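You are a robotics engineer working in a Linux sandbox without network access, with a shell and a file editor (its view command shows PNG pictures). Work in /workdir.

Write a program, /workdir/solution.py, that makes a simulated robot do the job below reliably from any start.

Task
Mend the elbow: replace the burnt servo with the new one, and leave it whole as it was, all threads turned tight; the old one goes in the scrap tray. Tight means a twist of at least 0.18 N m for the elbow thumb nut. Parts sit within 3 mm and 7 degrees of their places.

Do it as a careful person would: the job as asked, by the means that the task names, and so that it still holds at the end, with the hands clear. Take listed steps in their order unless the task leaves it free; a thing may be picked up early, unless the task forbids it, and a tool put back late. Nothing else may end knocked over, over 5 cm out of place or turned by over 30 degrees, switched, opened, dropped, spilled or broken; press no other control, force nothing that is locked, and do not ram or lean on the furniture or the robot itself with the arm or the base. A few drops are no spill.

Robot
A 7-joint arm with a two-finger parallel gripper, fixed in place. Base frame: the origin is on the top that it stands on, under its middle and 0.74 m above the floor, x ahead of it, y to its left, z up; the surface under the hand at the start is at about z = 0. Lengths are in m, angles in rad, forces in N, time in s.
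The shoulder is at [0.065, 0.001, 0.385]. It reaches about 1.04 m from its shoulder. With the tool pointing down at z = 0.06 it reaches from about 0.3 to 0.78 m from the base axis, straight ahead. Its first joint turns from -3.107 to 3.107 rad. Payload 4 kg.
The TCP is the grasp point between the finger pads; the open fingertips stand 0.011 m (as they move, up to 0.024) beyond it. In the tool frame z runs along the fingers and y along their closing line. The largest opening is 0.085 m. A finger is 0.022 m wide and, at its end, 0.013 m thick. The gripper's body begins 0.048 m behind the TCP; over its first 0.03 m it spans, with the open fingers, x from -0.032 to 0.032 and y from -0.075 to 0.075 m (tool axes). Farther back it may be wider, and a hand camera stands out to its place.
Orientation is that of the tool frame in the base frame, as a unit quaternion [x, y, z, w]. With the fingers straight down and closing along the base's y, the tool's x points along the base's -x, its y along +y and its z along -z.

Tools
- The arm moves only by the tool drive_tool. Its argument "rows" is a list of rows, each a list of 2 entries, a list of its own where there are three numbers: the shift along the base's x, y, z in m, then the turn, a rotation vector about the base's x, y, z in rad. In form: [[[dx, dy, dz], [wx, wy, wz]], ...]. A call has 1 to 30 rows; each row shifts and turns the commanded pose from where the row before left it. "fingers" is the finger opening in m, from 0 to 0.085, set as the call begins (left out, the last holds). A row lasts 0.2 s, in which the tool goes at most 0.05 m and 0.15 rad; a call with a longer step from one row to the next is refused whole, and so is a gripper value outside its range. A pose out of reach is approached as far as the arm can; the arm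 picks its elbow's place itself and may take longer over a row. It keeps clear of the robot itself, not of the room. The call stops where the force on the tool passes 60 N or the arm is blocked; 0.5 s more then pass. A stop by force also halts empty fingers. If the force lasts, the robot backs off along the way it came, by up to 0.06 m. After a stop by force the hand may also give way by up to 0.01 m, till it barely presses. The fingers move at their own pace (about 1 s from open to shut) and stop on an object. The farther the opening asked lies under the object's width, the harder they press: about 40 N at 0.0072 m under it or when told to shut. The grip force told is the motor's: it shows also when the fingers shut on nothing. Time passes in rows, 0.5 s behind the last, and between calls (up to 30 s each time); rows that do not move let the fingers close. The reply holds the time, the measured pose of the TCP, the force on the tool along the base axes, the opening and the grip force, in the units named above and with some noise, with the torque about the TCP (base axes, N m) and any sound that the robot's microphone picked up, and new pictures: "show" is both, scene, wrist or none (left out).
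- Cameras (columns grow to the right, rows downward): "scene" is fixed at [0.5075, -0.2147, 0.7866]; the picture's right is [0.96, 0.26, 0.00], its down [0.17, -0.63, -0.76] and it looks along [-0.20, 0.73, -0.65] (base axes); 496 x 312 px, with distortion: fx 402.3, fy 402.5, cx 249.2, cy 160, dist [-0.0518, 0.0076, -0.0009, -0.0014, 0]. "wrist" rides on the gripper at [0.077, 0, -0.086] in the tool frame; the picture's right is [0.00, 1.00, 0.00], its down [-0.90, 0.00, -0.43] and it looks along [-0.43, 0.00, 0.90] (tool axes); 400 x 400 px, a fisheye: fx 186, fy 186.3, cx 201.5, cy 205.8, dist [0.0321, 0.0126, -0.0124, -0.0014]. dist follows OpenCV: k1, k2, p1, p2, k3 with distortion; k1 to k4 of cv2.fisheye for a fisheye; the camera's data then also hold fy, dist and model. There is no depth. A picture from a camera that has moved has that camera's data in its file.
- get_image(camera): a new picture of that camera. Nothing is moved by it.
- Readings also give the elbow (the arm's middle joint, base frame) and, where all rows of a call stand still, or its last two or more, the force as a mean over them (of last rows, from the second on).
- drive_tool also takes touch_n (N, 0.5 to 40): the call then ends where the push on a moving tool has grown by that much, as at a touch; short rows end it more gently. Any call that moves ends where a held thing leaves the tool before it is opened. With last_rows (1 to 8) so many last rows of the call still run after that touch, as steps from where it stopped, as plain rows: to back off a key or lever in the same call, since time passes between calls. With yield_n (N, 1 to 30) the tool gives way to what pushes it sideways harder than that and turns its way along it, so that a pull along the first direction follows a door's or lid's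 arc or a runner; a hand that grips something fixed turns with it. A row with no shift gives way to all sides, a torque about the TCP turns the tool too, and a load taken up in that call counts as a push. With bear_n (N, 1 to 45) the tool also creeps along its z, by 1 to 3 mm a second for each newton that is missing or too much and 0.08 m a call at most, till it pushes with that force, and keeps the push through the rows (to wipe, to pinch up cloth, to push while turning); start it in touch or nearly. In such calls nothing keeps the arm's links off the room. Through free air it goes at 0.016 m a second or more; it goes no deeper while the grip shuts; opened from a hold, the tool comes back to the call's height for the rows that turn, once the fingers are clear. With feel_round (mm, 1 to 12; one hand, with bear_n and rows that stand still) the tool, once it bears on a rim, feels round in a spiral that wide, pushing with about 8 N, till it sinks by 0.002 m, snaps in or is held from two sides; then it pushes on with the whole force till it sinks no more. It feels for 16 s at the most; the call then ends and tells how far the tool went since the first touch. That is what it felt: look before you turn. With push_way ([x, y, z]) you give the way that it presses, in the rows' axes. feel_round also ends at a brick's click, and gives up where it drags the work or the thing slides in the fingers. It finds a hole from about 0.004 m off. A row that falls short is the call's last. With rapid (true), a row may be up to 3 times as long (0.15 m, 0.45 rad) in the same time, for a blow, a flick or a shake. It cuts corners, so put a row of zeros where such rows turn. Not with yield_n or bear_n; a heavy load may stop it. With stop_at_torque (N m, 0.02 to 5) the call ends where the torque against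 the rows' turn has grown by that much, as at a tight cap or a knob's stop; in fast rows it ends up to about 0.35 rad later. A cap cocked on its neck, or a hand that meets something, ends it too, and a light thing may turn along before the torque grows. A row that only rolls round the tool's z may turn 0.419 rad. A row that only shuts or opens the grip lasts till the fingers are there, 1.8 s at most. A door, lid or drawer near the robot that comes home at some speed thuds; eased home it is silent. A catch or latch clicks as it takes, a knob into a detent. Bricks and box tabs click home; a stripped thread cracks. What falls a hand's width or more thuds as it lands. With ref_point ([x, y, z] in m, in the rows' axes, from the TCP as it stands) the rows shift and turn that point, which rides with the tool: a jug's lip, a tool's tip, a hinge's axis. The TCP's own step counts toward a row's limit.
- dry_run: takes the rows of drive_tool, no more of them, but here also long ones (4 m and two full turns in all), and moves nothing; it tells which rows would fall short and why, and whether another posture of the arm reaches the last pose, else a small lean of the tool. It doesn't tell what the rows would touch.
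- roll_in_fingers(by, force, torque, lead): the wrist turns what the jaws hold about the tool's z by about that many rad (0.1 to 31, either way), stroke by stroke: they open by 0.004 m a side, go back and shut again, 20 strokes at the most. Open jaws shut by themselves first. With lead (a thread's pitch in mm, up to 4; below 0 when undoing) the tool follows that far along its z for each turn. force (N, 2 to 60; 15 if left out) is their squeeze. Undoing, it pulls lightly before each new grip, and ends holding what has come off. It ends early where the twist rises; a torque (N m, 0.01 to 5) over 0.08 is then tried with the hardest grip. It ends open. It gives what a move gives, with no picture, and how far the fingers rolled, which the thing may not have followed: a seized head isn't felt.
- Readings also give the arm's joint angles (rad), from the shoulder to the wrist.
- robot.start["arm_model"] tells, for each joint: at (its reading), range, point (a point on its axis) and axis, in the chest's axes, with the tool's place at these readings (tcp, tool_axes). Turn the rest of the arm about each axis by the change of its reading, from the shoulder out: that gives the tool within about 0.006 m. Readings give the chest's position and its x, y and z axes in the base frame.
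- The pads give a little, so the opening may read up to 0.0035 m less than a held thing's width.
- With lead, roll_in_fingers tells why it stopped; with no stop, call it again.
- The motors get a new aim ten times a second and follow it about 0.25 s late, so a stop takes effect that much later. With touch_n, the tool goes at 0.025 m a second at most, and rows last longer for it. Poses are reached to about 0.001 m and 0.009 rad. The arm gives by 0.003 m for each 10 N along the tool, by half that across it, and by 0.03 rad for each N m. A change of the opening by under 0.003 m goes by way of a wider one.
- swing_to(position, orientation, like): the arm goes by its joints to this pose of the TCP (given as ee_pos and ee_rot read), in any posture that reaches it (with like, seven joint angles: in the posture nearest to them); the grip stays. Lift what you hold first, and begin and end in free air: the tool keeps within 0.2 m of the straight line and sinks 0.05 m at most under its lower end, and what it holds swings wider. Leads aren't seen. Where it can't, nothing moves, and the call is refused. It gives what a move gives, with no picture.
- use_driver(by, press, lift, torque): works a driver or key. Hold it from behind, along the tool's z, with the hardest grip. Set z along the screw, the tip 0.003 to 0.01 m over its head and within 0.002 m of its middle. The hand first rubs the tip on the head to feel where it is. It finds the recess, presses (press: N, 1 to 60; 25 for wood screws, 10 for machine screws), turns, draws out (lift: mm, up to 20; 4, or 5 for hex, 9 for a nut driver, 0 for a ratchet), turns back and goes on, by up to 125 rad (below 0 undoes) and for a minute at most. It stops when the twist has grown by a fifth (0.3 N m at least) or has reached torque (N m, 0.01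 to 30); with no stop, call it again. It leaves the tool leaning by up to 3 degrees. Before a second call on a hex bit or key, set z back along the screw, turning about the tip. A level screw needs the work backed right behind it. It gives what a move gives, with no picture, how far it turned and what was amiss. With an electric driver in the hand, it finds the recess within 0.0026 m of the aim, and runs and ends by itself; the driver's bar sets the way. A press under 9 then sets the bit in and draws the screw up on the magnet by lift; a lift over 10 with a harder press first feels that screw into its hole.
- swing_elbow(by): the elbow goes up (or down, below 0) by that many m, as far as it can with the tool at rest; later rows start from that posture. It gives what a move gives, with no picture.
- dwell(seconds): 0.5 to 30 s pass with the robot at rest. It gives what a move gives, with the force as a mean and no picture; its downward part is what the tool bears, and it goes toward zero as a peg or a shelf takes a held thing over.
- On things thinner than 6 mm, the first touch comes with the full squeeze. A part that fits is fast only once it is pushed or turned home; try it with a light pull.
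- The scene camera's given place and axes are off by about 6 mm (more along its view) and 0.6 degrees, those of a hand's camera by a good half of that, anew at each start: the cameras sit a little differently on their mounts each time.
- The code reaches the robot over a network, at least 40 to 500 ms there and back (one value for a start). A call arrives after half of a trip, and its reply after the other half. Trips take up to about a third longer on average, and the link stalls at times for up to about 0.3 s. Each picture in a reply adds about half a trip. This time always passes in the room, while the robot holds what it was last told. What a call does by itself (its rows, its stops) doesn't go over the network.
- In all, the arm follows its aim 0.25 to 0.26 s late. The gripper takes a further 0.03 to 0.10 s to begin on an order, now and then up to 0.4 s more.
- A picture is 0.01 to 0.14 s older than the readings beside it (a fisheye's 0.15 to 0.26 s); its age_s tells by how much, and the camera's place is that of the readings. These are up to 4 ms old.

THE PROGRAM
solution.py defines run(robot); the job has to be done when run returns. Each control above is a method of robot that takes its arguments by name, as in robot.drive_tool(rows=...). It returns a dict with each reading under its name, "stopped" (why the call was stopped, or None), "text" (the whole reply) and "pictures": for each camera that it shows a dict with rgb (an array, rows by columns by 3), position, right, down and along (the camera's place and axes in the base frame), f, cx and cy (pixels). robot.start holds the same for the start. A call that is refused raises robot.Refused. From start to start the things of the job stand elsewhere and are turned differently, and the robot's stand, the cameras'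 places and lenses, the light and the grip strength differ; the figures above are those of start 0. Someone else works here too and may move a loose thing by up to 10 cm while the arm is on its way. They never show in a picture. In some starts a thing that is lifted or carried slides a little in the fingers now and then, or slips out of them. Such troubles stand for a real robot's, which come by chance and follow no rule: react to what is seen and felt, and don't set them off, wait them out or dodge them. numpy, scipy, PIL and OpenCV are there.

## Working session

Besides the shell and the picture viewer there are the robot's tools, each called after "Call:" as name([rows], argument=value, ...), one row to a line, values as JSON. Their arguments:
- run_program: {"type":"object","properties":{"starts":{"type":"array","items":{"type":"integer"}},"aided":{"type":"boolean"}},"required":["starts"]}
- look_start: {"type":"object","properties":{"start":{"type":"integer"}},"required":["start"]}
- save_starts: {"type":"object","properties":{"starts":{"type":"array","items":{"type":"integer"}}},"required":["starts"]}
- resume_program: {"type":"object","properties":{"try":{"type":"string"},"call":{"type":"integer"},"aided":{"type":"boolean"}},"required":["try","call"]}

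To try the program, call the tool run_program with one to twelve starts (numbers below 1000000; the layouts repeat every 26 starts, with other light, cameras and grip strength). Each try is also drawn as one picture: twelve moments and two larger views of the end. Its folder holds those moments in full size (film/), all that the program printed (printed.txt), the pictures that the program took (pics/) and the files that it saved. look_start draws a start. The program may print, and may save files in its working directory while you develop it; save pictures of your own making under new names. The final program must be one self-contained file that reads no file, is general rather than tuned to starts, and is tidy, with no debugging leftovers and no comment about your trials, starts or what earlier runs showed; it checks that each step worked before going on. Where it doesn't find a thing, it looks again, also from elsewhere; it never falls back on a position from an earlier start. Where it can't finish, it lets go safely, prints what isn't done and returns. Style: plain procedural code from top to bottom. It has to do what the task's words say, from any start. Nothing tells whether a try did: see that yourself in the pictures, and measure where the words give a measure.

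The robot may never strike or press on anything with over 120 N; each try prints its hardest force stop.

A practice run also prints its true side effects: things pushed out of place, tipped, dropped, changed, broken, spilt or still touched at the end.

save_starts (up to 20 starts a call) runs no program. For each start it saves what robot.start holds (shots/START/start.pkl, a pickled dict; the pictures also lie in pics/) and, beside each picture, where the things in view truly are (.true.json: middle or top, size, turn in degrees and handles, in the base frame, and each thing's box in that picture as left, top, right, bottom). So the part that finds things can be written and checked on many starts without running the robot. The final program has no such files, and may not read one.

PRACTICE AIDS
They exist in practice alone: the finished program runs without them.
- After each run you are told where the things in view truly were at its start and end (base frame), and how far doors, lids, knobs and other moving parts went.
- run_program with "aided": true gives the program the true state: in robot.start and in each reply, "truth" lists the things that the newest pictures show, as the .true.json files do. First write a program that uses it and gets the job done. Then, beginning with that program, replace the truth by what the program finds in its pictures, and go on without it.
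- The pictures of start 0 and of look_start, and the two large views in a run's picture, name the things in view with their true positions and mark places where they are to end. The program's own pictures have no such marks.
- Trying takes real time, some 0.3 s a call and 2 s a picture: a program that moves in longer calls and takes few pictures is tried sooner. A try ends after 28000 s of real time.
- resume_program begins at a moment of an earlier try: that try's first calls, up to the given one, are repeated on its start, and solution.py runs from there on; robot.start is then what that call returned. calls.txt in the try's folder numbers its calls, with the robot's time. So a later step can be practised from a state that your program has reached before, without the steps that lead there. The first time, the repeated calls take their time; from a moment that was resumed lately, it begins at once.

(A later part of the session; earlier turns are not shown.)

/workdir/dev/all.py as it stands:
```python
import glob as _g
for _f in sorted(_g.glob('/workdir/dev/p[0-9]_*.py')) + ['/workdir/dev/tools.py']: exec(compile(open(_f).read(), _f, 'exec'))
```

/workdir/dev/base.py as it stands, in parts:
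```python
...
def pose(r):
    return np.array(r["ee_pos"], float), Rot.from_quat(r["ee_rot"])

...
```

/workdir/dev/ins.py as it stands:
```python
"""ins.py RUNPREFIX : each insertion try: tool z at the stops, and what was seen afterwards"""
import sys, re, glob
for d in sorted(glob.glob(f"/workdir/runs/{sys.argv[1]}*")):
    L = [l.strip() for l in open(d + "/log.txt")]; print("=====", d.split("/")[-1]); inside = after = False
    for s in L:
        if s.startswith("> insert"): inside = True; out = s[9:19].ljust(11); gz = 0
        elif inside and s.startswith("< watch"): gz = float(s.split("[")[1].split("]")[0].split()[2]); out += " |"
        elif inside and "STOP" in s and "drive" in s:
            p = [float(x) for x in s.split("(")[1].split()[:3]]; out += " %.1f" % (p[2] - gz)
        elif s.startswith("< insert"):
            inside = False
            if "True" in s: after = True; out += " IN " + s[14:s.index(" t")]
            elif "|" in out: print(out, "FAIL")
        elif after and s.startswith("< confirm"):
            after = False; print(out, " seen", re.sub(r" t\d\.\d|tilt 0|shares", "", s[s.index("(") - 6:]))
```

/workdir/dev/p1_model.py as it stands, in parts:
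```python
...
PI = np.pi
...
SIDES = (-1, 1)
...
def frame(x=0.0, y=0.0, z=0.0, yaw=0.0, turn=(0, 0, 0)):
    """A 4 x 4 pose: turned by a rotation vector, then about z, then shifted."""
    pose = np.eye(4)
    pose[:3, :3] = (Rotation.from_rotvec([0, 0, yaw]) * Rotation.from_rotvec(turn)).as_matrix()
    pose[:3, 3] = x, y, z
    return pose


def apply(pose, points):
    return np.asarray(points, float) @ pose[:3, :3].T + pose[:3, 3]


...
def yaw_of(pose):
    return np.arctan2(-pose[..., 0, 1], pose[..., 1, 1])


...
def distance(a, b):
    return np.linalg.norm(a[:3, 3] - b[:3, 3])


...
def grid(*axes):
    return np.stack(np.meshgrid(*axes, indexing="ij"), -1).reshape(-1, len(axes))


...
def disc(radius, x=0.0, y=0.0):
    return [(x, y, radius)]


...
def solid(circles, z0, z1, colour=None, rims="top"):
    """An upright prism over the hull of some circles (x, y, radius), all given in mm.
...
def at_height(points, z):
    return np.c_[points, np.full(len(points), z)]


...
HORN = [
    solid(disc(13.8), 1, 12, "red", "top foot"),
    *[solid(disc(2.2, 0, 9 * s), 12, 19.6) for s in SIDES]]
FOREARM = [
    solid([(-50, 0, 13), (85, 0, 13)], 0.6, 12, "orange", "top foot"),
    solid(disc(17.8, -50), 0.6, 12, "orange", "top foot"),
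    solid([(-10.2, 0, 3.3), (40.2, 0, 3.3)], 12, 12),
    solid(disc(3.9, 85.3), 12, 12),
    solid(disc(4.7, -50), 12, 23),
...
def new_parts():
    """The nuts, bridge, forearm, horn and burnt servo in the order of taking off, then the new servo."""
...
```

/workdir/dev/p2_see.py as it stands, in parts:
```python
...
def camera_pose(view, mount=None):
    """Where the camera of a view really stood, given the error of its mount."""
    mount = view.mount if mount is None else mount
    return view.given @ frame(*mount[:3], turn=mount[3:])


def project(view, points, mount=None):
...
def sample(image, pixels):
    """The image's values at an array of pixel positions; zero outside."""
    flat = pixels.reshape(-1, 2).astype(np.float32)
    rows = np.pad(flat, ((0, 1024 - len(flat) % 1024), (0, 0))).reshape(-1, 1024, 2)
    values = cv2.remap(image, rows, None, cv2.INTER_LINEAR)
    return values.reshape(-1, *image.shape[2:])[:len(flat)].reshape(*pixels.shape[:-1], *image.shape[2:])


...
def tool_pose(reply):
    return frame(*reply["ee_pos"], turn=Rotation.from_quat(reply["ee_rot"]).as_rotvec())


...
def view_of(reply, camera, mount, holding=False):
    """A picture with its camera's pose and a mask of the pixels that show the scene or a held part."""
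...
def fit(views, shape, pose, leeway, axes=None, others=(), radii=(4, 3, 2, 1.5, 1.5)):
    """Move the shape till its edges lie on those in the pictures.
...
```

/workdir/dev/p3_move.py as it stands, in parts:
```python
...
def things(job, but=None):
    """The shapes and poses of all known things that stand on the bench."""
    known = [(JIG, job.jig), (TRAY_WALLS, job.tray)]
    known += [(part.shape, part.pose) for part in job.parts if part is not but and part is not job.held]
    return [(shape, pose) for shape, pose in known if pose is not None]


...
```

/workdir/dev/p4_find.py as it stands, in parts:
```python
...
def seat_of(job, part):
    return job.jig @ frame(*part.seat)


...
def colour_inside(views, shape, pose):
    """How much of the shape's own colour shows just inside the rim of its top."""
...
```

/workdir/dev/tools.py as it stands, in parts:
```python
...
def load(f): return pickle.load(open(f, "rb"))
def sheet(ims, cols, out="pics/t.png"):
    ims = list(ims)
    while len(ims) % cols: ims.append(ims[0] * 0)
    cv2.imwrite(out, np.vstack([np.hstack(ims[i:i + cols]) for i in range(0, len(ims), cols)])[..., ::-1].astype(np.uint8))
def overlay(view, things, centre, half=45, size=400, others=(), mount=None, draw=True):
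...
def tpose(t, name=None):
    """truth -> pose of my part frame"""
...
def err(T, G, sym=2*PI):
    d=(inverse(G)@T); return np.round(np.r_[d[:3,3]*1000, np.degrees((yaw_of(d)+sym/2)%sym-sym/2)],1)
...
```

```bash
cd /workdir && for s in 0 14 15 16 18 24; do echo "== $s"; grep -E "confirm horn|watch|> (put_on|take_off)|pick_up (True|False)" runs/018_start$s/log.txt | awk '/> (put_on|take_off)/{h=($3=="horn")} h' | sed -E 's/ t[0-9]\.[0-9]//g; s/tilt 0 //; s/^ +//' | cut -c1-170 | head -24; done | head -110
```

```text
== 0
> take_off horn
< confirm horn True (0.7 -0.1 58.5 y0.2) TRUE (-0.7 0.5 59.0 y0.1) shares [0.74]
< confirm horn True (1.0 -0.1 58.6 y-0.7) TRUE (-0.7 0.5 59.0 y0.1) shares [0.58]
< confirm horn True (1.1 -0.1 58.4 y-1.3) TRUE (-0.7 0.5 59.0 y0.1) shares [0.72]
< pick_up True grip [-0.7  0.9 25.1] [ 0.  -0.2] (2.0 -0.7 73.8 y1.3)  shares [0.72] 0.58
< watch True grip [-0.7  1.  25.5] [-0.1 -0.1] (-70.6 -129.4 24.5 y1.5) TRUE (-71.9 -129.0 26.0 y-1.9) tilt 2 shares [0.73] 0.84
< confirm horn True (-70.7 -128.8 0.0 y0.5) TRUE (-71.9 -129.0 -0.0 y-2.9) shares [0.71]
< pick_up True grip [-0.4  1.1 41.7] [ 0.4 -0.2] (-10.4 -0.9 43.7 y-0.1)  shares [0.74] 0.41
> put_on horn
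< confirm horn True (-70.7 -128.8 0.0 y-0.3) TRUE (-71.9 -129.0 -0.0 y-2.9) shares [0.81]
< confirm horn True (-70.4 -129.0 0.0 y1.5) TRUE (-71.9 -129.0 -0.0 y-2.9) shares [0.73]
< confirm horn True (-70.5 -128.9 0.0 y1.8) TRUE (-71.9 -129.0 -0.0 y-2.9) shares [0.72]
< pick_up True grip [ 0.3  1.1 26.2] [-0.2  0. ] (-68.6 -129.1 15.6 y2.1)  shares [0.72] 0.81
< watch True grip [ 0.3  1.2 27. ] [-0.3  0.1] (-0.3 -0.8 76.7 y0.4) TRUE (-1.4 -0.2 77.0 y-4.9) shares [0.68] 0.74
< confirm horn True (-0.0 0.1 57.6 y-0.9) TRUE (-0.7 0.5 59.0 y-5.9) shares [0.78]
== 14
> take_off horn
< confirm horn True (-0.1 -0.1 58.9 y0.3) TRUE (0.8 0.1 59.1 y0.1) shares [0.77]
< confirm horn True (-0.2 -0.1 58.8 y0.4) TRUE (0.8 0.1 59.1 y0.1) shares [0.65]
< confirm horn True (-0.2 -0.2 58.6 y0.9) TRUE (0.8 0.1 59.1 y0.1) shares [0.71]
< pick_up True grip [ 0.6 -1.1 26.9] [-0.8  0.1] (0.1 -0.4 73.5 y2.9)  shares [0.71] 0.7
< watch True grip [ 0.5 -0.8 26.9] [-0.8  0.2] (310.6 -109.6 24.5 y1.6) TRUE (311.0 -109.4 25.6 y-2.9) tilt 1 shares [0.83] 0.86
< confirm horn True (309.8 -109.2 -0.0 y-0.3) TRUE (310.9 -109.4 -0.4 y-3.9) shares [0.83]
< pick_up True grip [-0.2 -0.3 42. ] [-0.4 -0.3] (-11.2 0.6 43.6 y0.5)  shares [0.66] 0.47
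> put_on horn
< confirm horn True (310.0 -109.9 0.0 y-2.2) TRUE (310.9 -109.4 -0.4 y-3.9) shares [0.92]
< confirm horn True (309.8 -109.6 0.0 y-4.4) TRUE (310.9 -109.4 -0.4 y-3.9) shares [0.91]
< confirm horn True (309.9 -109.7 0.0 y-4.5) TRUE (310.9 -109.4 -0.4 y-3.9) shares [0.88]
< pick_up True grip [-0.1  1.2 25.1] [ 0.1 -0.3] (309.0 -109.4 15.4 y-5.0)  shares [0.88] 0.83
< watch True grip [-0.1  1.3 25.5] [ 0.1 -0.2] (-0.2 -0.0 76.8 y0.2) TRUE (0.9 0.1 77.1 y0.1) shares [0.74] 0.76
< confirm horn True (-0.0 0.0 58.5 y-0.2) TRUE (0.8 0.1 59.1 y0.1) shares [0.76]
== 15
> take_off horn
< confirm horn True (-0.1 -0.1 58.2 y0.4) TRUE (-0.3 0.4 59.0 y-0.1) shares [0.74]
< confirm horn True (-0.3 -0.1 58.7 y0.2) TRUE (-0.3 0.4 59.0 y-0.1) shares [0.84]
< confirm horn True (-0.3 -0.2 58.7 y0.1) TRUE (-0.3 0.4 59.0 y-0.1) shares [0.76]
< pick_up True grip [ 0.1 -0.2 25.2] [-0.1 -0.5] (0.3 -0.7 73.0 y-0.6)  shares [0.76] 0.76
< watch True grip [ 0.1 -0.4 25.1] [-0.1 -0.7] (71.3 120.2 25.8 y-0.5) TRUE (70.9 120.3 25.9 y-0.1) shares [0.86] 0.81
< confirm horn True (70.4 119.1 0.0 y1.1) TRUE (69.9 120.3 -0.1 y0.9) shares [0.98]
< pick_up True grip [-0.5 -0.6 41. ] [-0.6  0. ] (-10.0 0.7 44.0 y0.6)  shares [0.79] 0.7
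> put_on horn
< confirm horn True (70.5 119.2 0.0 y1.6) TRUE (69.9 120.3 -0.1 y0.9) shares [0.95]
< confirm horn True (70.7 119.4 -0.0 y1.1) TRUE (69.9 120.3 -0.1 y0.9) shares [0.87]
< confirm horn True (70.6 119.3 0.0 y1.4) TRUE (69.9 120.3 -0.1 y0.9) shares [0.9]
< pick_up True grip [-0.  -0.1 25.7] [0.1 0.1] (70.0 119.2 15.5 y0.5)  shares [0.9] 0.84
< watch True grip [ 0.  -0.3 25.4] [0.1 0. ] (-0.0 0.2 78.3 y-0.5) TRUE (-0.3 1.4 78.0 y-0.1) shares [0.78] 0.78
< confirm horn True (0.1 0.2 59.3 y0.3) TRUE (-0.3 1.4 59.0 y0.9) shares [0.83]
== 16
> take_off horn
< confirm horn True (0.2 0.0 59.2 y-0.3) TRUE (-0.7 0.0 59.0 y0.1) shares [0.81]
< confirm horn True (0.1 -0.1 59.0 y-0.5) TRUE (-0.7 0.0 59.0 y0.1) shares [0.88]
< confirm horn True (0.1 -0.1 59.0 y-0.9) TRUE (-0.7 0.0 59.0 y0.1) shares [0.85]
< pick_up True grip [ 0.7 -0.7 24.4] [-0.2 -0.3] (1.0 0.1 74.7 y-1.9)  shares [0.85] 0.76
< watch True grip [ 0.7 -0.9 24.4] [-0.2 -0.5] (-69.9 -128.6 24.1 y0.1) TRUE (-71.1 -128.8 24.0 y2.1) shares [0.81] 0.82
< confirm horn True (-69.2 -130.0 0.0 y1.5) TRUE (-69.7 -130.2 -0.0 y2.1) shares [0.92]
< pick_up True grip [-0.5 -1.  42. ] [-0.4 -0.1] (-8.2 -0.2 45.8 y0.3)  shares [0.8] 0.75
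> put_on horn
< confirm horn True (-69.3 -130.0 -0.0 y1.7) TRUE (-69.7 -130.2 -0.0 y2.1) shares [0.85]
< confirm horn True (-69.2 -130.0 -0.0 y2.3) TRUE (-69.7 -130.2 -0.0 y2.1) shares [0.87]
< confirm horn True (-69.3 -130.0 -0.0 y2.5) TRUE (-69.7 -130.2 -0.0 y2.1) shares [0.87]
< pick_up True grip [-0.6 -0.7 26.1] [0.1 0.2] (-68.3 -129.8 15.0 y2.7)  shares [0.87] 0.85
< watch True grip [-0.5 -0.9 26.7] [0.1 0.1] (0.3 -0.5 77.7 y-0.1) TRUE (-0.6 0.0 78.0 y0.1) shares [0.84] 0.85
< confirm horn True (0.3 0.1 59.5 y0.1) TRUE (-0.7 0.0 59.0 y0.1) shares [0.76]
== 18
> take_off horn
< confirm horn True (0.4 0.0 57.6 y0.1) TRUE (-0.6 1.8 58.9 y0.0) shares [0.82]
< confirm horn True (0.6 0.1 58.0 y-0.5) TRUE (-0.6 1.8 58.9 y0.0) shares [0.52]
< confirm horn True (0.6 0.2 58.0 y-0.7) TRUE (-0.6 1.8 58.9 y0.0) shares [0.67]
< pick_up True grip [ 0.3  0.9 24.9] [-0.2  0.3] (1.5 0.1 73.2 y0.7)  shares [0.67] 0.65
< watch True grip [ 0.2  1.1 24.2] [-0.3  0.3] (250.0 -119.0 25.7 y1.7) TRUE (248.4 -118.1 25.7 y-2.0) tilt 1 shares [0.76] 0.77
< confirm horn False (249.0 -119.6 -0.2 y0.6) TRUE (248.4 -118.1 -0.3 y-3.0) shares [0.66]
< confirm horn False (249.0 -119.6 -0.2 y0.6) TRUE (248.4 -118.1 -0.3 y-3.0) shares [0.7]
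< confirm horn False (249.0 -119.6 -0.2 y0.6) TRUE (248.4 -118.1 -0.3 y-3.0) shares [0.3]
< confirm horn True (370.1 152.0 -0.0 y-6.2) TRUE (248.4 -118.1 -0.3 y-3.0) shares [0.87]
< pick_up True grip [ 0.1 -1.6 41.2] [ 0.  -0.3] (-11.7 0.5 43.3 y0.6)  shares [0.74] 0.37
> put_on horn
< confirm horn False (370.1 152.0 -0.0 y-6.2) TRUE (248.4 -118.1 -0.3 y-3.0) shares [0.15, 0.14]
< confirm horn False (370.1 152.0 -0.0 y-6.2) TRUE (248.4 -118.1 -0.3 y-3.0) shares [0.41]
< confirm horn False (370.1 152.0 -0.0 y-6.2) TRUE (248.4 -118.1 -0.3 y-3.0) shares [0.29]
< confirm horn True (248.6 -118.3 0.0 y-3.8) TRUE (248.4 -118.1 -0.3 y-3.0) shares [0.89]
< pick_up False grip [ 0. -0. 26.] [-0.  0.] (370.4 153.0 323.7 y66.2)  shares [0.89] 0
< confirm horn True (248.8 -119.8 0.0 y-3.3) TRUE (248.4 -118.1 -0.3 y-3.0) shares [0.93]
< confirm horn True (248.2 -119.7 0.0 y-3.9) TRUE (248.4 -118.1 -0.3 y-3.0) shares [0.87]
< confirm horn True (248.6 -119.7 0.0 y-3.1) TRUE (248.4 -118.1 -0.3 y-3.0) shares [0.87]
< pick_up True grip [ 0.3 -0.1 25.7] [-0.  -0.3] (249.3 -120.2 14.8 y-3.6)  shares [0.87] 0.78
< watch True grip [ 0.3 -0.4 25.5] [-0.  -0.3] (0.3 0.1 78.2 y0.1) TRUE (0.4 0.8 77.9 y0.0) tilt 1 shares [0.8] 0.8
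< confirm horn True (-0.6 0.2 59.3 y-0.4) TRUE (-1.6 1.8 58.9 y0.0) shares [0.84]
== 24
> take_off horn
< confirm horn True (-0.4 0.0 58.8 y0.8) TRUE (-2.0 0.3 59.1 y0.0) shares [0.71]
< confirm horn True (-0.9 0.1 59.2 y0.6) TRUE (-2.0 0.3 59.1 y0.0) shares [0.8]
< confirm horn True (-0.9 0.0 59.2 y0.4) TRUE (-2.0 0.3 59.1 y0.0) shares [0.74]
< pick_up True grip [ 0.2 -0.4 25.3] [0.  0.1] (-0.4 -1.2 73.4 y-1.2)  shares [0.74] 0.74
< watch True grip [ 0.1 -0.5 25.3] [0.1 0.1] (190.5 -101.1 23.6 y-0.8) TRUE (190.1 -100.7 24.1 y1.0) shares [0.78] 0.81
< confirm horn True (189.6 -100.5 0.0 y1.2) TRUE (189.0 -99.7 0.1 y1.0) shares [0.88]
< pick_up False grip [-0. -0. 42.] [-0.  0.] (-10.9 2.3 309.5 y89.1)  shares [0.56] 0
< pick_up True grip [ 2.6 -0.9 41.3] [-0.5  0.1] (-9.3 -1.8 44.1 y0.3)  shares [0.71] 0.65
> put_on horn
< confirm horn True (189.5 -100.8 0.0 y1.7) TRUE (189.0 -99.7 0.1 y1.0) shares [0.93]
< confirm horn True (189.5 -100.5 0.0 y2.3) TRUE (189.0 -99.7 0.1 y1.0) shares [0.94]
< confirm horn True (189.5 -100.6 0.0 y2.3) TRUE (189.0 -99.7 0.1 y1.0) shares [0.92]
< pick_up True grip [ 1.6 -0.8 26.3] [ 0.1 -0.1] (191.5 -102.0 14.9 y2.4)  shares [0.92] 0.86
< watch True grip [ 1.6  0.2 27.3] [ 0.1 -0.1] (187.9 -100.1 22.7 y89.7) TRUE (187.1 -99.7 24.1 y89.0) tilt 1 shares [0.8] 0.79
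< confirm horn True (191.2 -100.0 0.0 y88.9) TRUE (190.0 -99.7 0.1 y90.0) shares [0.88]
< confirm horn True (191.2 -100.2 0.0 y89.4) TRUE (190.0 -99.7 0.1 y90.0) shares [0.85]
< confirm horn True (190.9 -100.0 -0.0 y89.4) TRUE (190.0 -99.7 0.1 y90.0) shares [0.91]
< confirm horn True (191.0 -100.1 -0.0 y89.3) TRUE (190.0 -99.7 0.1 y90.0) shares [0.87]
< pick_up True grip [ 0.   0.3 26. ] [-0.1  0.2] (191.5 -98.2 14.6 y90.4)  shares [0.87] 0.83
< watch True grip [-0.  -0.7 25.4] [-0.2  0.1] (1.8 0.6 79.4 y0.1) TRUE (1.0 2.3 79.1 y-1.0) shares [0.78] 0.77
```

```bash
cd /workdir && cat > /tmp/a.py <<'EOF'
exec(open('dev/all.py').read())
ims=[]
for run in ["018_start0","018_start14","018_start18"]:
  n=0
  for f in sorted(glob.glob(f"runs/{run}/c*.pkl")):
    r=load(f); st=r["_state"]
    t=[t for t in r.get("truth",[]) if "horn" in t["name"] and "centre" in t]
    if not t or st["jig"] is None: continue
    G=tpose(t[0]); T=tool_pose(r)
    if distance(G,T)>0.1 or np.hypot(*(G[:2,3]-T[:2,3]))>0.01: continue
    if int(f[-7:-4])<150: continue
    v=view_of(r,"wrist",st["mount"],holding=st["held"] is not None)
    P=fit([v],HORN,G,[.003,.003,0,0,0,0])[0]
    ims.append(overlay(v,[(HORN,P)],G[:3,3]+[0,0,.012],half=30,size=300)); n+=1
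    if n==5: break
  while len(ims)%5: ims.append(ims[0]*0)
sheet(ims,5)
EOF
python3 /tmp/a.py
```

```text
(no output)
```

View /workdir/pics/t.png

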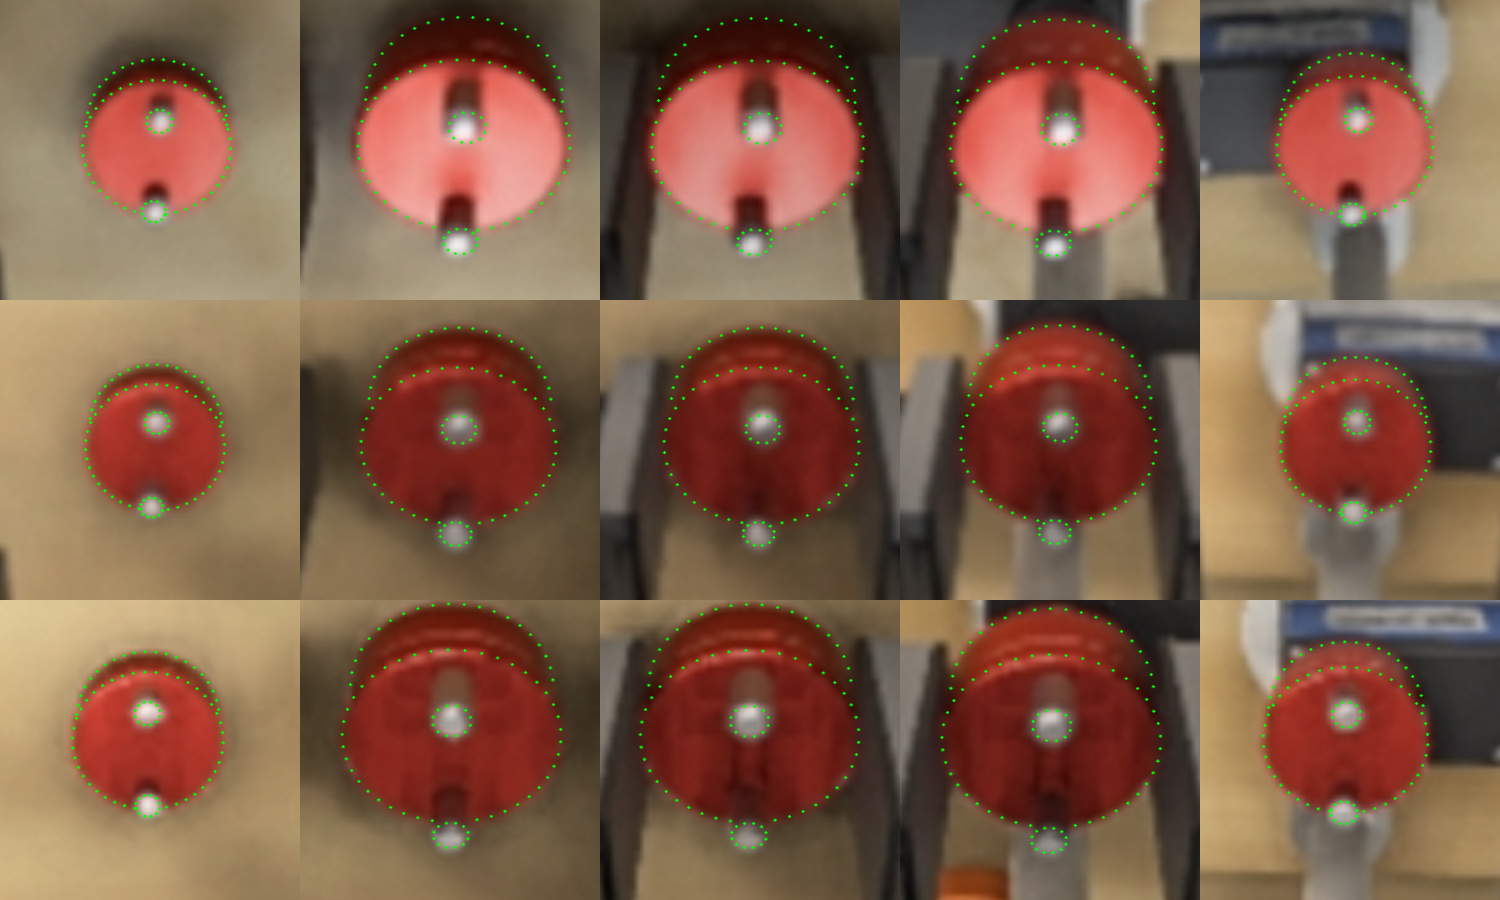

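```bash
cd /workdir && cat > /tmp/a.py <<'EOF'
exec(open('dev/all.py').read())
data=[]
for run in sorted(glob.glob("runs/018_*")+glob.glob("runs/014_*")):
  for f in sorted(glob.glob(f"{run}/c*.pkl")):
    r=load(f); st=r["_state"]
    t=[t for t in r.get("truth",[]) if "horn" in t["name"] and "centre" in t]
    if not t or st["jig"] is None or st["poses"]["horn"] is None: continue
    G=tpose(t[0]); T=tool_pose(r)
    if distance(G,T)>0.1 or np.hypot(*(G[:2,3]-T[:2,3]))>0.01: continue
    fa=[t for t in r["truth"] if "forearm" in t["name"] and "centre" in t]
    if fa and distance(tpose(fa[0])@frame(-.05),G)<0.05: continue
    v=view_of(r,"wrist",st["mount"],holding=st["held"] is not None)
    data.append((f,v,G))
print(len(data))
def by_pins(view,pose):
    eye=camera_pose(view)[:3,3]; offs=np.arange(-55,56)*0.0001; A=[];B=[]
    for s in SIDES:
        line=apply(pose,grid([0],[0.009*s],np.linspace(0.014,0.021,8)))
        across=np.cross(line[-1]-eye,pose[:3,2]); across/=np.linalg.norm(across)
        prof=sample(view.rgb,project(view,line[:,None]+offs[:,None]*across))
        win=np.lib.stride_tricks.sliding_window_view(prof,61,1)
        cost=((win-win[...,::-1])**2).sum((0,2,3))/win.var(3).sum((0,2))
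        B.append(offs[30+np.argmin(cost)]); A.append(-0.009*s*across@pose[:3,0])
    A,B=np.array(A),np.array(B)
    return pose@frame(yaw=A@B/(A@A+1e-5))
rng=np.random.default_rng(0)
res={}
for name,rs in [("2.2",[2.2]),("1.9",[1.9]),("1.6",[1.6]),("both",[2.2,1.5]),("sym",[2.2]),("sym2",[2.2])]:
    H=[solid(disc(13.8),1,12,"red","top foot")]+[solid(disc(r,0,9*s),12 if r==rs[0] else 19.6,19.6) for s in SIDES for r in rs]
    E=[]
    for f,v,G in data:
        for d in (-0.07,0,0.07):
            P=fit([v],H,G@frame(yaw=d),[.003,.003,0.001,0,0,0.08])[0]
            if name.startswith("sym"): P=by_pins(v,P)
            if name=="sym2": P=by_pins(v,P)
            E.append(err(P,G,PI)[3])
    E=np.array(E); print(name,"rms %.2f max %.1f"%(np.sqrt((E**2).mean()),abs(E).max()), np.percentile(abs(E),[50,90,97]).round(1), [(data[k//3][0][5:-4],E[k]) for k in np.argsort(-abs(E))[:9:3]])
EOF
python3 /tmp/a.py
```

```text
141
2.2 rms 2.31 max 7.9 [1.2 4.1 5.7] [('014_start5/c223', np.float64(-7.9)), ('014_start5/c218', np.float64(-7.0)), ('014_start6/c187', np.float64(-6.2))]
1.9 rms 2.34 max 8.6 [1.6 3.8 4.9] [('014_start5/c332', np.float64(-8.6)), ('014_start5/c191', np.float64(-6.3)), ('014_start5/c218', np.float64(-5.6))]
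1.6 rms 2.95 max 7.4 [1.9 4.8 5.8] [('014_start5/c332', np.float64(-7.4)), ('014_start5/c205', np.float64(6.6)), ('014_start5/c178', np.float64(6.4))]
both rms 2.07 max 9.4 [1.1 3.1 5. ] [('014_start5/c218', np.float64(9.4)), ('014_start5/c332', np.float64(-8.3)), ('014_start5/c332', np.float64(6.9))]
sym rms 2.95 max 16.2 [1.  4.3 8.3] [('014_start6/c187', np.float64(-16.2)), ('014_start5/c332', np.float64(-13.0)), ('014_start6/c193', np.float64(-9.5))]
sym2 rms 4.26 max 27.3 [ 1.2  6.6 11. ] [('014_start5/c288', np.float64(27.3)), ('014_start5/c223', np.float64(16.3)), ('014_start5/c332', np.float64(-13.7))]
```

```bash
cd /workdir && cat >> /tmp/a.py <<'EOF'
EOF
sed -i '/^rng=/,$d' /tmp/a.py; cp /tmp/a.py /tmp/hd.py; cat >> /tmp/a.py <<'EOF'
last=None
for f,v,G in data:
    if "014" in f[:9] and "start5" in f and int(f[-7:-4])>200: continue
    P=fit([v],HORN,G,[.003,.003,0.001,0,0,0.08])[0]
    Q=by_pins(v,P)
    if f[:-9]!=last: last=f[:-9]; print("\n"+last,end=" ")
    print("%s[%d,%d]:%.1f/%.1f"%(f[-7:-4],distance(G,v.tool)*1000,np.degrees(yaw_of(G)-yaw_of(v.tool))%180,err(P,G,PI)[3],err(Q,G,PI)[3]),end=" ")
EOF
python3 /tmp/a.py
```

```text
141

runs/014_start5 104[86,89]:1.1/0.8 107[25,89]:1.1/2.0 109[25,88]:-0.2/1.0 114[25,88]:0.6/0.9 118[75,88]:0.7/1.9 168[86,179]:0.8/2.3 171[25,179]:0.7/4.4 173[25,179]:1.0/2.8 178[27,179]:1.6/4.1 186[25,177]:-0.8/7.6 191[26,177]:-1.2/12.6 195[80,177]:-0.4/2.0 200[86,0]:1.2/3.0 
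runs/014_start6 105[85,89]:-0.1/-0.7 108[26,89]:-0.8/0.4 110[26,90]:-0.8/0.1 115[26,90]:-1.0/0.2 119[76,90]:1.3/0.7 169[86,179]:-0.8/2.7 172[25,0]:-0.0/3.9 174[25,0]:0.4/2.6 179[25,0]:0.4/2.6 187[26,0]:-2.0/-13.8 193[25,0]:-2.2/-9.5 197[78,1]:-0.5/-1.1 202[84,0]:-0.2/-0.2 205[25,179]:-0.8/2.2 207[25,179]:-0.7/-1.4 212[25,179]:0.1/-0.3 220[26,179]:1.1/3.3 232[26,179]:0.5/2.2 236[76,179]:0.4/2.8 241[85,179]:0.4/0.3 244[25,179]:0.1/2.1 246[25,179]:-0.7/-1.2 251[26,179]:-0.6/0.1 259[25,178]:0.4/-0.7 275[87,167]:-0.5/1.3 278[26,171]:-0.1/1.5 280[26,172]:-0.2/-5.4 285[26,171]:0.7/-6.9 294[77,171]:0.4/6.4 
runs/018_start0 106[88,90]:-1.8/-0.9 109[24,89]:3.0/0.3 111[23,88]:4.2/0.0 116[24,89]:0.3/-0.3 120[73,88]:0.2/0.2 196[85,86]:0.0/0.3 199[26,87]:3.3/0.3 201[26,87]:3.9/0.1 206[26,87]:-3.7/-0.7 213[76,86]:-0.8/0.1 
runs/018_start14 105[85,90]:0.9/0.3 108[26,89]:-2.9/-0.5 110[26,89]:2.8/-0.5 115[25,89]:2.8/-0.5 119[76,89]:0.1/-0.8 168[86,86]:0.3/0.3 171[25,88]:-0.9/-0.6 173[25,88]:-0.3/-0.3 178[25,87]:-0.5/0.4 185[70,88]:-0.5/0.1 
runs/018_start15 107[86,89]:0.8/1.1 110[25,89]:0.3/1.2 112[25,89]:-0.1/1.4 117[25,89]:-0.8/1.3 121[74,89]:0.3/0.6 170[86,89]:0.6/1.2 173[25,89]:-0.1/0.2 175[25,89]:-0.5/0.1 180[25,88]:-0.9/1.8 187[76,89]:-0.2/-0.2 
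runs/018_start16 105[85,89]:-0.6/-0.9 108[25,90]:-0.5/0.1 110[25,90]:-1.8/0.9 115[24,90]:1.0/0.4 119[74,90]:0.5/-0.4 169[86,90]:-0.3/0.3 172[26,90]:0.3/0.3 174[26,89]:0.4/0.7 179[26,90]:-1.0/0.8 186[77,89]:0.4/0.4 
runs/018_start18 104[85,89]:-0.2/-0.2 107[24,89]:2.7/-0.0 109[24,87]:2.3/0.2 114[24,88]:3.8/-0.1 118[74,88]:0.9/-0.9 206[87,90]:-0.0/0.3 209[26,89]:-0.9/-0.3 211[26,89]:-0.5/-1.1 216[25,89]:-0.4/0.5 223[70,89]:-0.7/-0.1 
runs/018_start24 108[85,89]:1.8/1.2 111[25,89]:-0.7/-1.3 113[25,88]:-1.0/1.4 118[24,88]:-2.5/-1.0 122[74,87]:0.7/2.2 237[84,90]:0.6/1.2 240[26,89]:0.9/1.8 242[26,90]:0.2/-0.1 252[25,89]:1.0/0.1 256[76,90]:-1.3/-0.1 261[86,90]:-0.2/-0.5 264[26,90]:-0.7/-1.0 266[26,90]:0.5/0.2 271[25,90]:1.0/1.9 277[25,90]:0.7/2.2 284[74,90]:0.7/0.4 
```

```bash
cd /workdir && cat > /tmp/b.py <<'EOF'
exec(open('dev/all.py').read())
import re
rows=[]
for run in sorted(glob.glob("runs/018_*")+glob.glob("runs/014_*")):
  for f in sorted(glob.glob(f"{run}/c*.pkl")):
    r=load(f); st=r["_state"]
    if st["jig"] is None or st["poses"]["horn"] is None or st["held"]: continue
    job=SimpleNamespace(parts=new_parts(),jig=st["jig"],tray=st["tray"],held=None)
    for p in job.parts: p.pose=st["poses"][p.name]
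    T=tool_pose(r); v=None
    for p in job.parts:
        key="nut" if p.screwed else p.name
        G=[tpose(t) for t in r["truth"] if key in t["name"] and "centre" in t]
        cands=[(1,g) for g in G if p.pose is not None and distance(g,p.pose)<0.01]
        S=seat_of(job,p)
        allG=[tpose(t) for t in r["truth"] if key.split()[-1] in t["name"] and "centre" in t]
        if p.pose is not None and distance(p.pose,S)>0.05 and all(distance(g,S)>0.03 for g in allG): cands.append((0,S))
        for lab,g in cands:
            if np.hypot(*(g[:2,3]-T[:2,3]))>(0.02 if lab else 0.06) or distance(g,T)>0.25: continue
            # covered by a later part?
            k=job.parts.index(p)
            if distance(g,S)<0.02 and any(q.pose is not None and distance(q.pose,seat_of(job,q))<0.02 for q in job.parts[2:min(k,5)]): continue
            v=v or view_of(r,"wrist",st["mount"])
            engaged=distance(g,S)<0.012
            lee=[0.0005,0.0005,0.003,0.01,0.01,0.04] if engaged else [0.003,0.003,0,0,0,0.08]
            P,share,_=fit([v],p.shape,S if engaged else g,lee,others=things(job,but=p))
            rows.append((key.split()[-1],lab,round(share,2),round(float(colour_inside([v],p.shape,P)),2),f[5:-4]))
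pickle.dump(rows,open("/tmp/rows.pkl","wb"))
for n in sorted({r[0] for r in rows}):
    pos=[r for r in rows if r[0]==n and r[1]]; neg=[r for r in rows if r[0]==n and not r[1]]
    print(n,len(pos),len(neg))
    print("  low share",[r[2:] for r in sorted(pos,key=lambda r:r[2])[:5]])
    print("  low colour",[r[2:] for r in sorted(pos,key=lambda r:r[3])[:5]])
    print("  neg",[r[2:] for r in sorted(neg,key=lambda r:-min(r[2],r[3]))[:5]])
EOF
python3 /tmp/b.py | sed 's/np.float64//g'
```

```text
bridge 49 76
  low share [((0.74), 0.99, '018_start0/c071'), ((0.76), 1.0, '018_start14/c070'), ((0.78), 1.0, '014_start5/c069'), ((0.79), 1.0, '014_start5/c066'), ((0.8), 1.0, '018_start18/c069')]
  low colour [((0.91), 0.93, '018_start14/c227'), ((0.94), 0.95, '018_start14/c224'), ((0.94), 0.96, '018_start0/c320'), ((0.94), 0.99, '014_start5/c397'), ((0.87), 0.99, '018_start0/c068')]
  neg [((0.25), 0.29, '014_start6/c105'), ((0.24), 0.26, '018_start15/c127'), ((0.24), 0.23, '018_start15/c187'), ((0.22), 0.3, '014_start6/c125'), ((0.23), 0.21, '014_start5/c104')]
forearm 57 29
  low share [((0.78), 0.98, '018_start14/c089'), ((0.81), 1.0, '018_start14/c193'), ((0.81), 0.98, '018_start18/c088'), ((0.82), 1.0, '018_start18/c232'), ((0.84), 0.99, '014_start5/c088')]
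  low colour [((0.97), 0.94, '018_start16/c192'), ((0.94), 0.94, '018_start16/c209'), ((0.94), 0.94, '018_start24/c311'), ((0.95), 0.95, '014_start6/c100'), ((0.97), 0.95, '014_start6/c300')]
  neg [((0.22), 0.19, '018_start14/c105'), ((0.18), 0.29, '018_start0/c213'), ((0.17), 0.29, '018_start0/c109'), ((0.16), 0.25, '018_start0/c106'), ((0.16), 0.22, '018_start14/c108')]
horn 76 26
  low share [((0.47), 0.59, '018_start18/c107'), ((0.53), 0.67, '018_start0/c109'), ((0.66), 0.79, '014_start5/c366'), ((0.67), 0.99, '018_start14/c108'), ((0.67), 0.51, '018_start18/c118')]
  low colour [((0.81), 0.4, '018_start18/c121'), ((0.67), 0.51, '018_start18/c118'), ((0.47), 0.59, '018_start18/c107'), ((0.72), 0.64, '018_start0/c199'), ((0.53), 0.67, '018_start0/c109')]
  neg [((0.2), 0.0, '014_start5/c124'), ((0.22), 0.0, '014_start5/c127'), ((0.19), 0.0, '014_start5/c162'), ((0.32), 0.0, '014_start6/c125'), ((0.16), 0.0, '014_start6/c128')]
nut 101 148
  low share [((0.6), 1.0, '018_start14/c266'), ((0.63), 1.0, '018_start0/c049'), ((0.66), 1.0, '014_start6/c027'), ((0.67), 1.0, '018_start0/c027'), ((0.69), 1.0, '014_start5/c024')]
  low colour [((0.69), 1.0, '014_start5/c024'), ((0.7), 1.0, '014_start5/c027'), ((0.93), 1.0, '014_start5/c040'), ((0.81), 1.0, '014_start5/c045'), ((0.7), 1.0, '014_start5/c048')]
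  neg [((0.36), 0.4, '018_start18/c129'), ((0.35), 0.59, '018_start15/c072'), ((0.35), 0.34, '018_start0/c068'), ((0.33), 0.34, '018_start0/c106'), ((0.32), 0.34, '018_start15/c072')]
servo 61 0
  low share [((0.61), 0.91, '018_start24/c152'), ((0.63), 0.81, '018_start24/c158'), ((0.64), 0.85, '018_start0/c156'), ((0.66), 0.8, '018_start14/c127'), ((0.66), 0.85, '018_start14/c139')]
  low colour [((0.78), 0.77, '018_start0/c176'), ((0.67), 0.77, '018_start18/c144'), ((0.74), 0.78, '018_start24/c164'), ((0.69), 0.79, '018_start0/c173'), ((0.66), 0.8, '018_start14/c127')]
  neg []
```

```bash
cd /workdir && cat > /tmp/b.py <<'EOF'
exec(open('dev/all.py').read())
src=open('dev/p2_see.py').read()
def tones(view):
    red, green, blue = np.moveaxis(np.log(view.rgb + 8), -1, 0)
    tone = np.stack([red - green, blue - green, green], -1)
    tan = (view.clear > 0) & (green > 3.8) & (abs(red - green - 0.17) < 0.17) & (abs(blue - green + 0.45) < 0.27)
    return (tone-np.median(tone[tan], 0)).astype(np.float32)
for run,c,name,S in [("018_start18",118,"horn",HORN),("018_start18",107,"horn",HORN),("018_start0",199,"horn",HORN),("018_start0",109,"horn",HORN),("018_start18",88,"forearm",FOREARM),("018_start16",192,"forearm",FOREARM),("018_start0",92,"forearm",FOREARM),("018_start14",89,"forearm",FOREARM)]:
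    r=load(f"runs/{run}/c{c:03d}.pkl"); v=view_of(r,"wrist",r["_state"]["mount"],holding=True)
    G=tpose([t for t in r["truth"] if name in t["name"] and "centre" in t][0]); G=fit([v],S,G,[.003,.003,0,0,0,.05])[0]
    b=S[0]; px=project(v,apply(G,at_height(b.outline-0.003*b.normals,b.z1)))
    px=px[sample(v.clear,px)>.9]
    t=sample(tones(v),px); print(run,c,name,"warm",np.percentile(t[:,0],[10,50,90]).round(2),"cool",np.percentile(t[:,1],[10,50,90]).round(2),"sum",np.percentile(t[:,0]+t[:,1],[10,50,90]).round(2), sample(v.rgb,px)[np.argsort(t[:,0])[len(t)//5]].round())
EOF
python3 /tmp/b.py
```

```text
018_start18 118 horn warm [0.2  0.38 0.52] cool [0.17 0.19 0.22] sum [0.42 0.56 0.7 ] [241. 167. 155.]
018_start18 107 horn warm [0.21 0.43 0.66] cool [0.15 0.21 0.24] sum [0.46 0.64 0.83] [250. 164. 151.]
018_start0 199 horn warm [0.23 0.46 0.73] cool [0.12 0.2  0.23] sum [0.47 0.66 0.8 ] [239. 162. 153.]
018_start0 109 horn warm [0.26 0.46 0.61] cool [0.16 0.2  0.23] sum [0.48 0.64 0.8 ] [246. 161. 152.]
018_start18 88 forearm warm [0.28 0.37 0.48] cool [-0.27 -0.19 -0.1 ] sum [0.13 0.19 0.3 ] [243. 152.  94.]
018_start16 192 forearm warm [0.37 0.44 0.5 ] cool [-0.39 -0.3  -0.15] sum [0.1  0.16 0.22] [243. 137.  80.]
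018_start0 92 forearm warm [0.31 0.48 0.52] cool [-0.39 -0.3  -0.08] sum [0.12 0.17 0.29] [239. 151.  97.]
018_start14 89 forearm warm [0.36 0.42 0.48] cool [-0.28 -0.22 -0.07] sum [0.14 0.2  0.3 ] [232. 132.  74.]
```

```bash
cd /workdir && python3 dev/ins.py 018 | cut -c1-170; grep -h "< watch" runs/018_*/log.txt | python3 -c "
import sys,re,numpy as np,collections
D=collections.defaultdict(list)
for l in sys.stdin:
    m=re.findall(r'\((\S+) (\S+) (\S+) y',l)
    if len(m)<2: continue
    a,b=np.array(m[:2],float); g=float(l.split('[')[1].split(']')[0].split()[2])
    k='nut' if abs(abs(a[1])-50)<4 and a[2]>100 else 'bridge' if a[2]>105 else 'other'
    D[k].append(round(a[2]-b[2],1))
for k,v in D.items(): print(k,np.round(np.mean(v),2),np.round(np.std(v),2),[float(x) for x in v] if k!='other' else (min(v),max(v)))
"
```

```text
===== 018_start0
new servo   | 22.1 22.0 IN (-11.0 -0.4 22.0 y0.1  seen  True (-10.9 -0.2 22.4 y0.5) TRUE (-12.7 -0.2 22.0 y0.1)   [0.72]
horn        | 58.3 58.3 IN (0.2 0.7 58.4 y-0.0  seen  True (-0.0 0.1 57.6 y-0.9) TRUE (-0.7 0.5 59.0 y-5.9)   [0.78]
forearm     | 78.0 74.8 | 78.3 74.0 | 78.0 75.2 | 78.0 76.3 | 77.9 75.8 FAIL
forearm     | FAIL
forearm     | 77.8 70.5 IN (49.1 -0.2 70.5 y0.1  seen  True (50.1 -0.1 71.2 y-0.1) TRUE (48.6 -0.1 71.0 y0.1)   [0.88]
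bridge      | 103.6 103.5 | 85.1 84.9 IN (0.7 0.5 84.9 y-0.1  seen  True (0.6 0.3 83.6 y-0.2) TRUE (0.0 -0.2 84.0 y0.1)   [0.87]
front nut   | 98.2 98.2 IN (-0.9 -50.1 98.2 y-0.0  seen  True (-0.1 -50.0 94.1 y-0.0) TRUE (-0.6 -50.4 94.5 y157.1)   [0.72]
back nut    | FAIL
back nut    | 100.1 100.1 IN (0.1 50.4 100.2 y-30.0  seen  True (-0.0 49.9 94.0 y-0.0) TRUE (-0.8 50.0 94.5 y125.1)   [0.88]
===== 018_start14
new servo   | 23.2 23.2 IN (-10.9 0.8 23.2 y0.1  seen  True (-11.2 -0.1 21.9 y0.3) TRUE (-10.2 0.1 22.1 y0.1)   [0.78]
horn        | 59.3 IN (-0.3 0.0 59.2 y-0.5  seen  True (-0.0 0.0 58.5 y-0.2) TRUE (0.8 0.1 59.1 y0.1)   [0.76]
forearm     | 71.5 IN (49.1 -0.1 71.3 y0.3  seen  True (49.5 0.2 70.8 y0.3) TRUE (50.9 0.2 71.0 y0.1)   [0.9]
bridge      | 85.7 85.3 IN (-0.7 0.1 85.3 y0.2  seen  True (-0.2 0.3 85.0 y0.1) TRUE (0.9 1.1 84.1 y0.1)   [0.82]
front nut   | 100.2 100.2 IN (-0.1 -49.4 100.2 y-0.2  seen  True (-0.1 -49.9 93.8 y-0.0) TRUE (1.0 -49.9 94.5 y-20.9)   [0.6]
back nut    | 99.4 99.4 IN (0.2 50.1 99.4 y-0.3  seen  True (-0.1 50.1 93.7 y-0.0) TRUE (0.8 50.1 94.6 y-19.9)   [0.71]
===== 018_start15
new servo   | 21.6 21.5 IN (-10.5 0.1 21.5 y-0.0  seen  True (-11.1 -0.1 21.3 y-0.2) TRUE (-11.3 0.4 22.0 y-0.1)   [0.88]
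horn        | 59.6 59.6 IN (-0.1 0.3 59.7 y-0.0  seen  True (0.1 0.2 59.3 y0.3) TRUE (-0.3 1.4 59.0 y0.9)   [0.83]
forearm     | 71.2 71.1 IN (49.8 -0.3 71.1 y-0.1  seen  True (49.9 -0.3 71.0 y-0.2) TRUE (49.7 0.3 71.0 y-0.1)   [0.89]
bridge      | 84.5 84.5 IN (0.6 0.2 84.5 y-0.1  seen  True (0.7 0.0 84.3 y-0.1) TRUE (0.7 0.4 84.0 y-0.1)   [0.86]
front nut   | 100.2 100.2 IN (0.3 -49.9 100.2 y-44.8  seen  True (-0.0 -50.1 94.3 y-0.0) TRUE (-0.4 -49.5 94.6 y-74.1)   [0.93]
back nut    | 100.1 100.1 IN (0.2 50.2 100.1 y-30.0  seen  True (0.1 49.9 94.4 y0.0) TRUE (-0.2 50.5 94.5 y128.9)   [0.87]
===== 018_start16
new servo   | 22.7 22.7 IN (-11.0 0.0 22.7 y-0.0  seen  True (-11.0 -0.2 21.5 y-0.5) TRUE (-12.0 0.0 22.0 y0.1)   [0.75]
horn        | 59.0 59.0 IN (0.1 0.5 59.0 y0.3  seen  True (0.3 0.1 59.5 y0.1) TRUE (-0.7 0.0 59.0 y0.1)   [0.76]
forearm     | 71.1 71.1 IN (50.2 0.5 71.1 y0.1  seen  True (50.2 0.1 70.5 y-0.1) TRUE (49.4 0.1 71.0 y0.1)   [0.94]
bridge      | 85.2 84.8 IN (0.8 0.3 84.8 y0.1  seen  True (0.5 0.4 85.0 y0.3) TRUE (0.1 0.7 84.0 y0.1)   [0.89]
front nut   | 99.5 99.5 IN (-0.2 -50.0 99.5 y-45.1  seen  True (-0.1 -49.9 94.8 y-0.0) TRUE (-1.3 -50.2 94.5 y114.1)   [0.83]
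back nut    | 101.6 100.2 IN (-0.2 50.3 100.2 y0.2  seen  True (-0.3 50.1 94.7 y-0.0) TRUE (-0.7 49.5 94.5 y148.1)   [0.93]
===== 018_start18
new servo   | 21.7 IN (-11.5 0.1 21.7 y-0.2  seen  True (-11.1 -0.1 21.3 y0.3) TRUE (-11.7 0.8 21.9 y0.0)   [0.85]
horn        | 59.4 IN (-1.0 0.2 59.5 y0.2  seen  True (-0.6 0.2 59.3 y-0.4) TRUE (-1.6 1.8 58.9 y0.0)   [0.84]
forearm     | 70.9 IN (49.7 -0.1 70.9 y-0.3  seen  True (49.8 -0.0 71.0 y-0.4) TRUE (49.4 0.8 70.9 y0.0)   [0.91]
bridge      | 84.5 84.2 IN (-0.8 0.2 84.2 y0.2  seen  True (-0.4 0.1 84.3 y-0.0) TRUE (-0.6 0.8 83.9 y0.0)   [0.86]
front nut   | 101.6 101.6 IN (-1.4 -49.4 101.6 y0.0  seen  True (-0.1 -49.8 94.5 y0.0) TRUE (-0.6 -49.2 94.4 y-40.0)   [0.78]
back nut    | 99.8 102.3 | 100.0 100.0 IN (-0.2 50.4 100.0 y45.0  seen  True (-0.2 50.1 94.4 y-0.0) TRUE (-0.6 50.8 94.4 y19.0)   [0.88]
===== 018_start24
new servo   | 22.1 22.1 IN (-10.3 -0.0 22.1 y0.1  seen  True (-10.8 -0.0 20.8 y0.2) TRUE (-12.0 0.2 22.1 y0.0)   [0.82]
horn        | 66.5 66.5 | 60.0 60.0 IN (-0.6 -1.8 60.0 y0.2  seen  True (-0.5 -0.1 56.9 y0.2) TRUE (-1.0 -0.7 59.1 y-1.0)   [0.76]
forearm     | 71.1 IN (50.8 -1.1 71.0 y0.2  seen  True (50.3 -0.7 70.6 y-0.1) TRUE (50.0 -0.7 71.1 y0.0)   [0.9]
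bridge      | 84.9 84.6 IN (-0.7 -0.3 84.6 y0.0  seen  True (-0.6 -0.3 83.6 y0.0) TRUE (-1.0 0.3 84.1 y0.0)   [0.87]
front nut   | 99.7 99.7 IN (-0.1 -49.9 99.7 y0.1  seen  True (-0.1 -49.9 93.0 y-0.0) TRUE (-0.9 -49.7 94.6 y154.0)   [0.7]
back nut    | 100.3 100.3 IN (0.2 50.5 100.2 y-0.1  seen  True (-0.2 50.0 93.9 y-0.0) TRUE (-1.0 50.3 94.6 y140.0)   [0.94]
other -0.08 0.89 (np.float64(-2.0), np.float64(3.1))
bridge 0.43 0.39 [0.8, 1.1, 0.6, 0.2, 0.3, -0.1, 0.1]
nut -0.4 0.75 [-1.9, -0.6, 0.5, -0.4, -0.9, -0.6, 0.2, -0.7, -0.5, 1.4, -0.6, -0.6, -1.0, 0.1]
```

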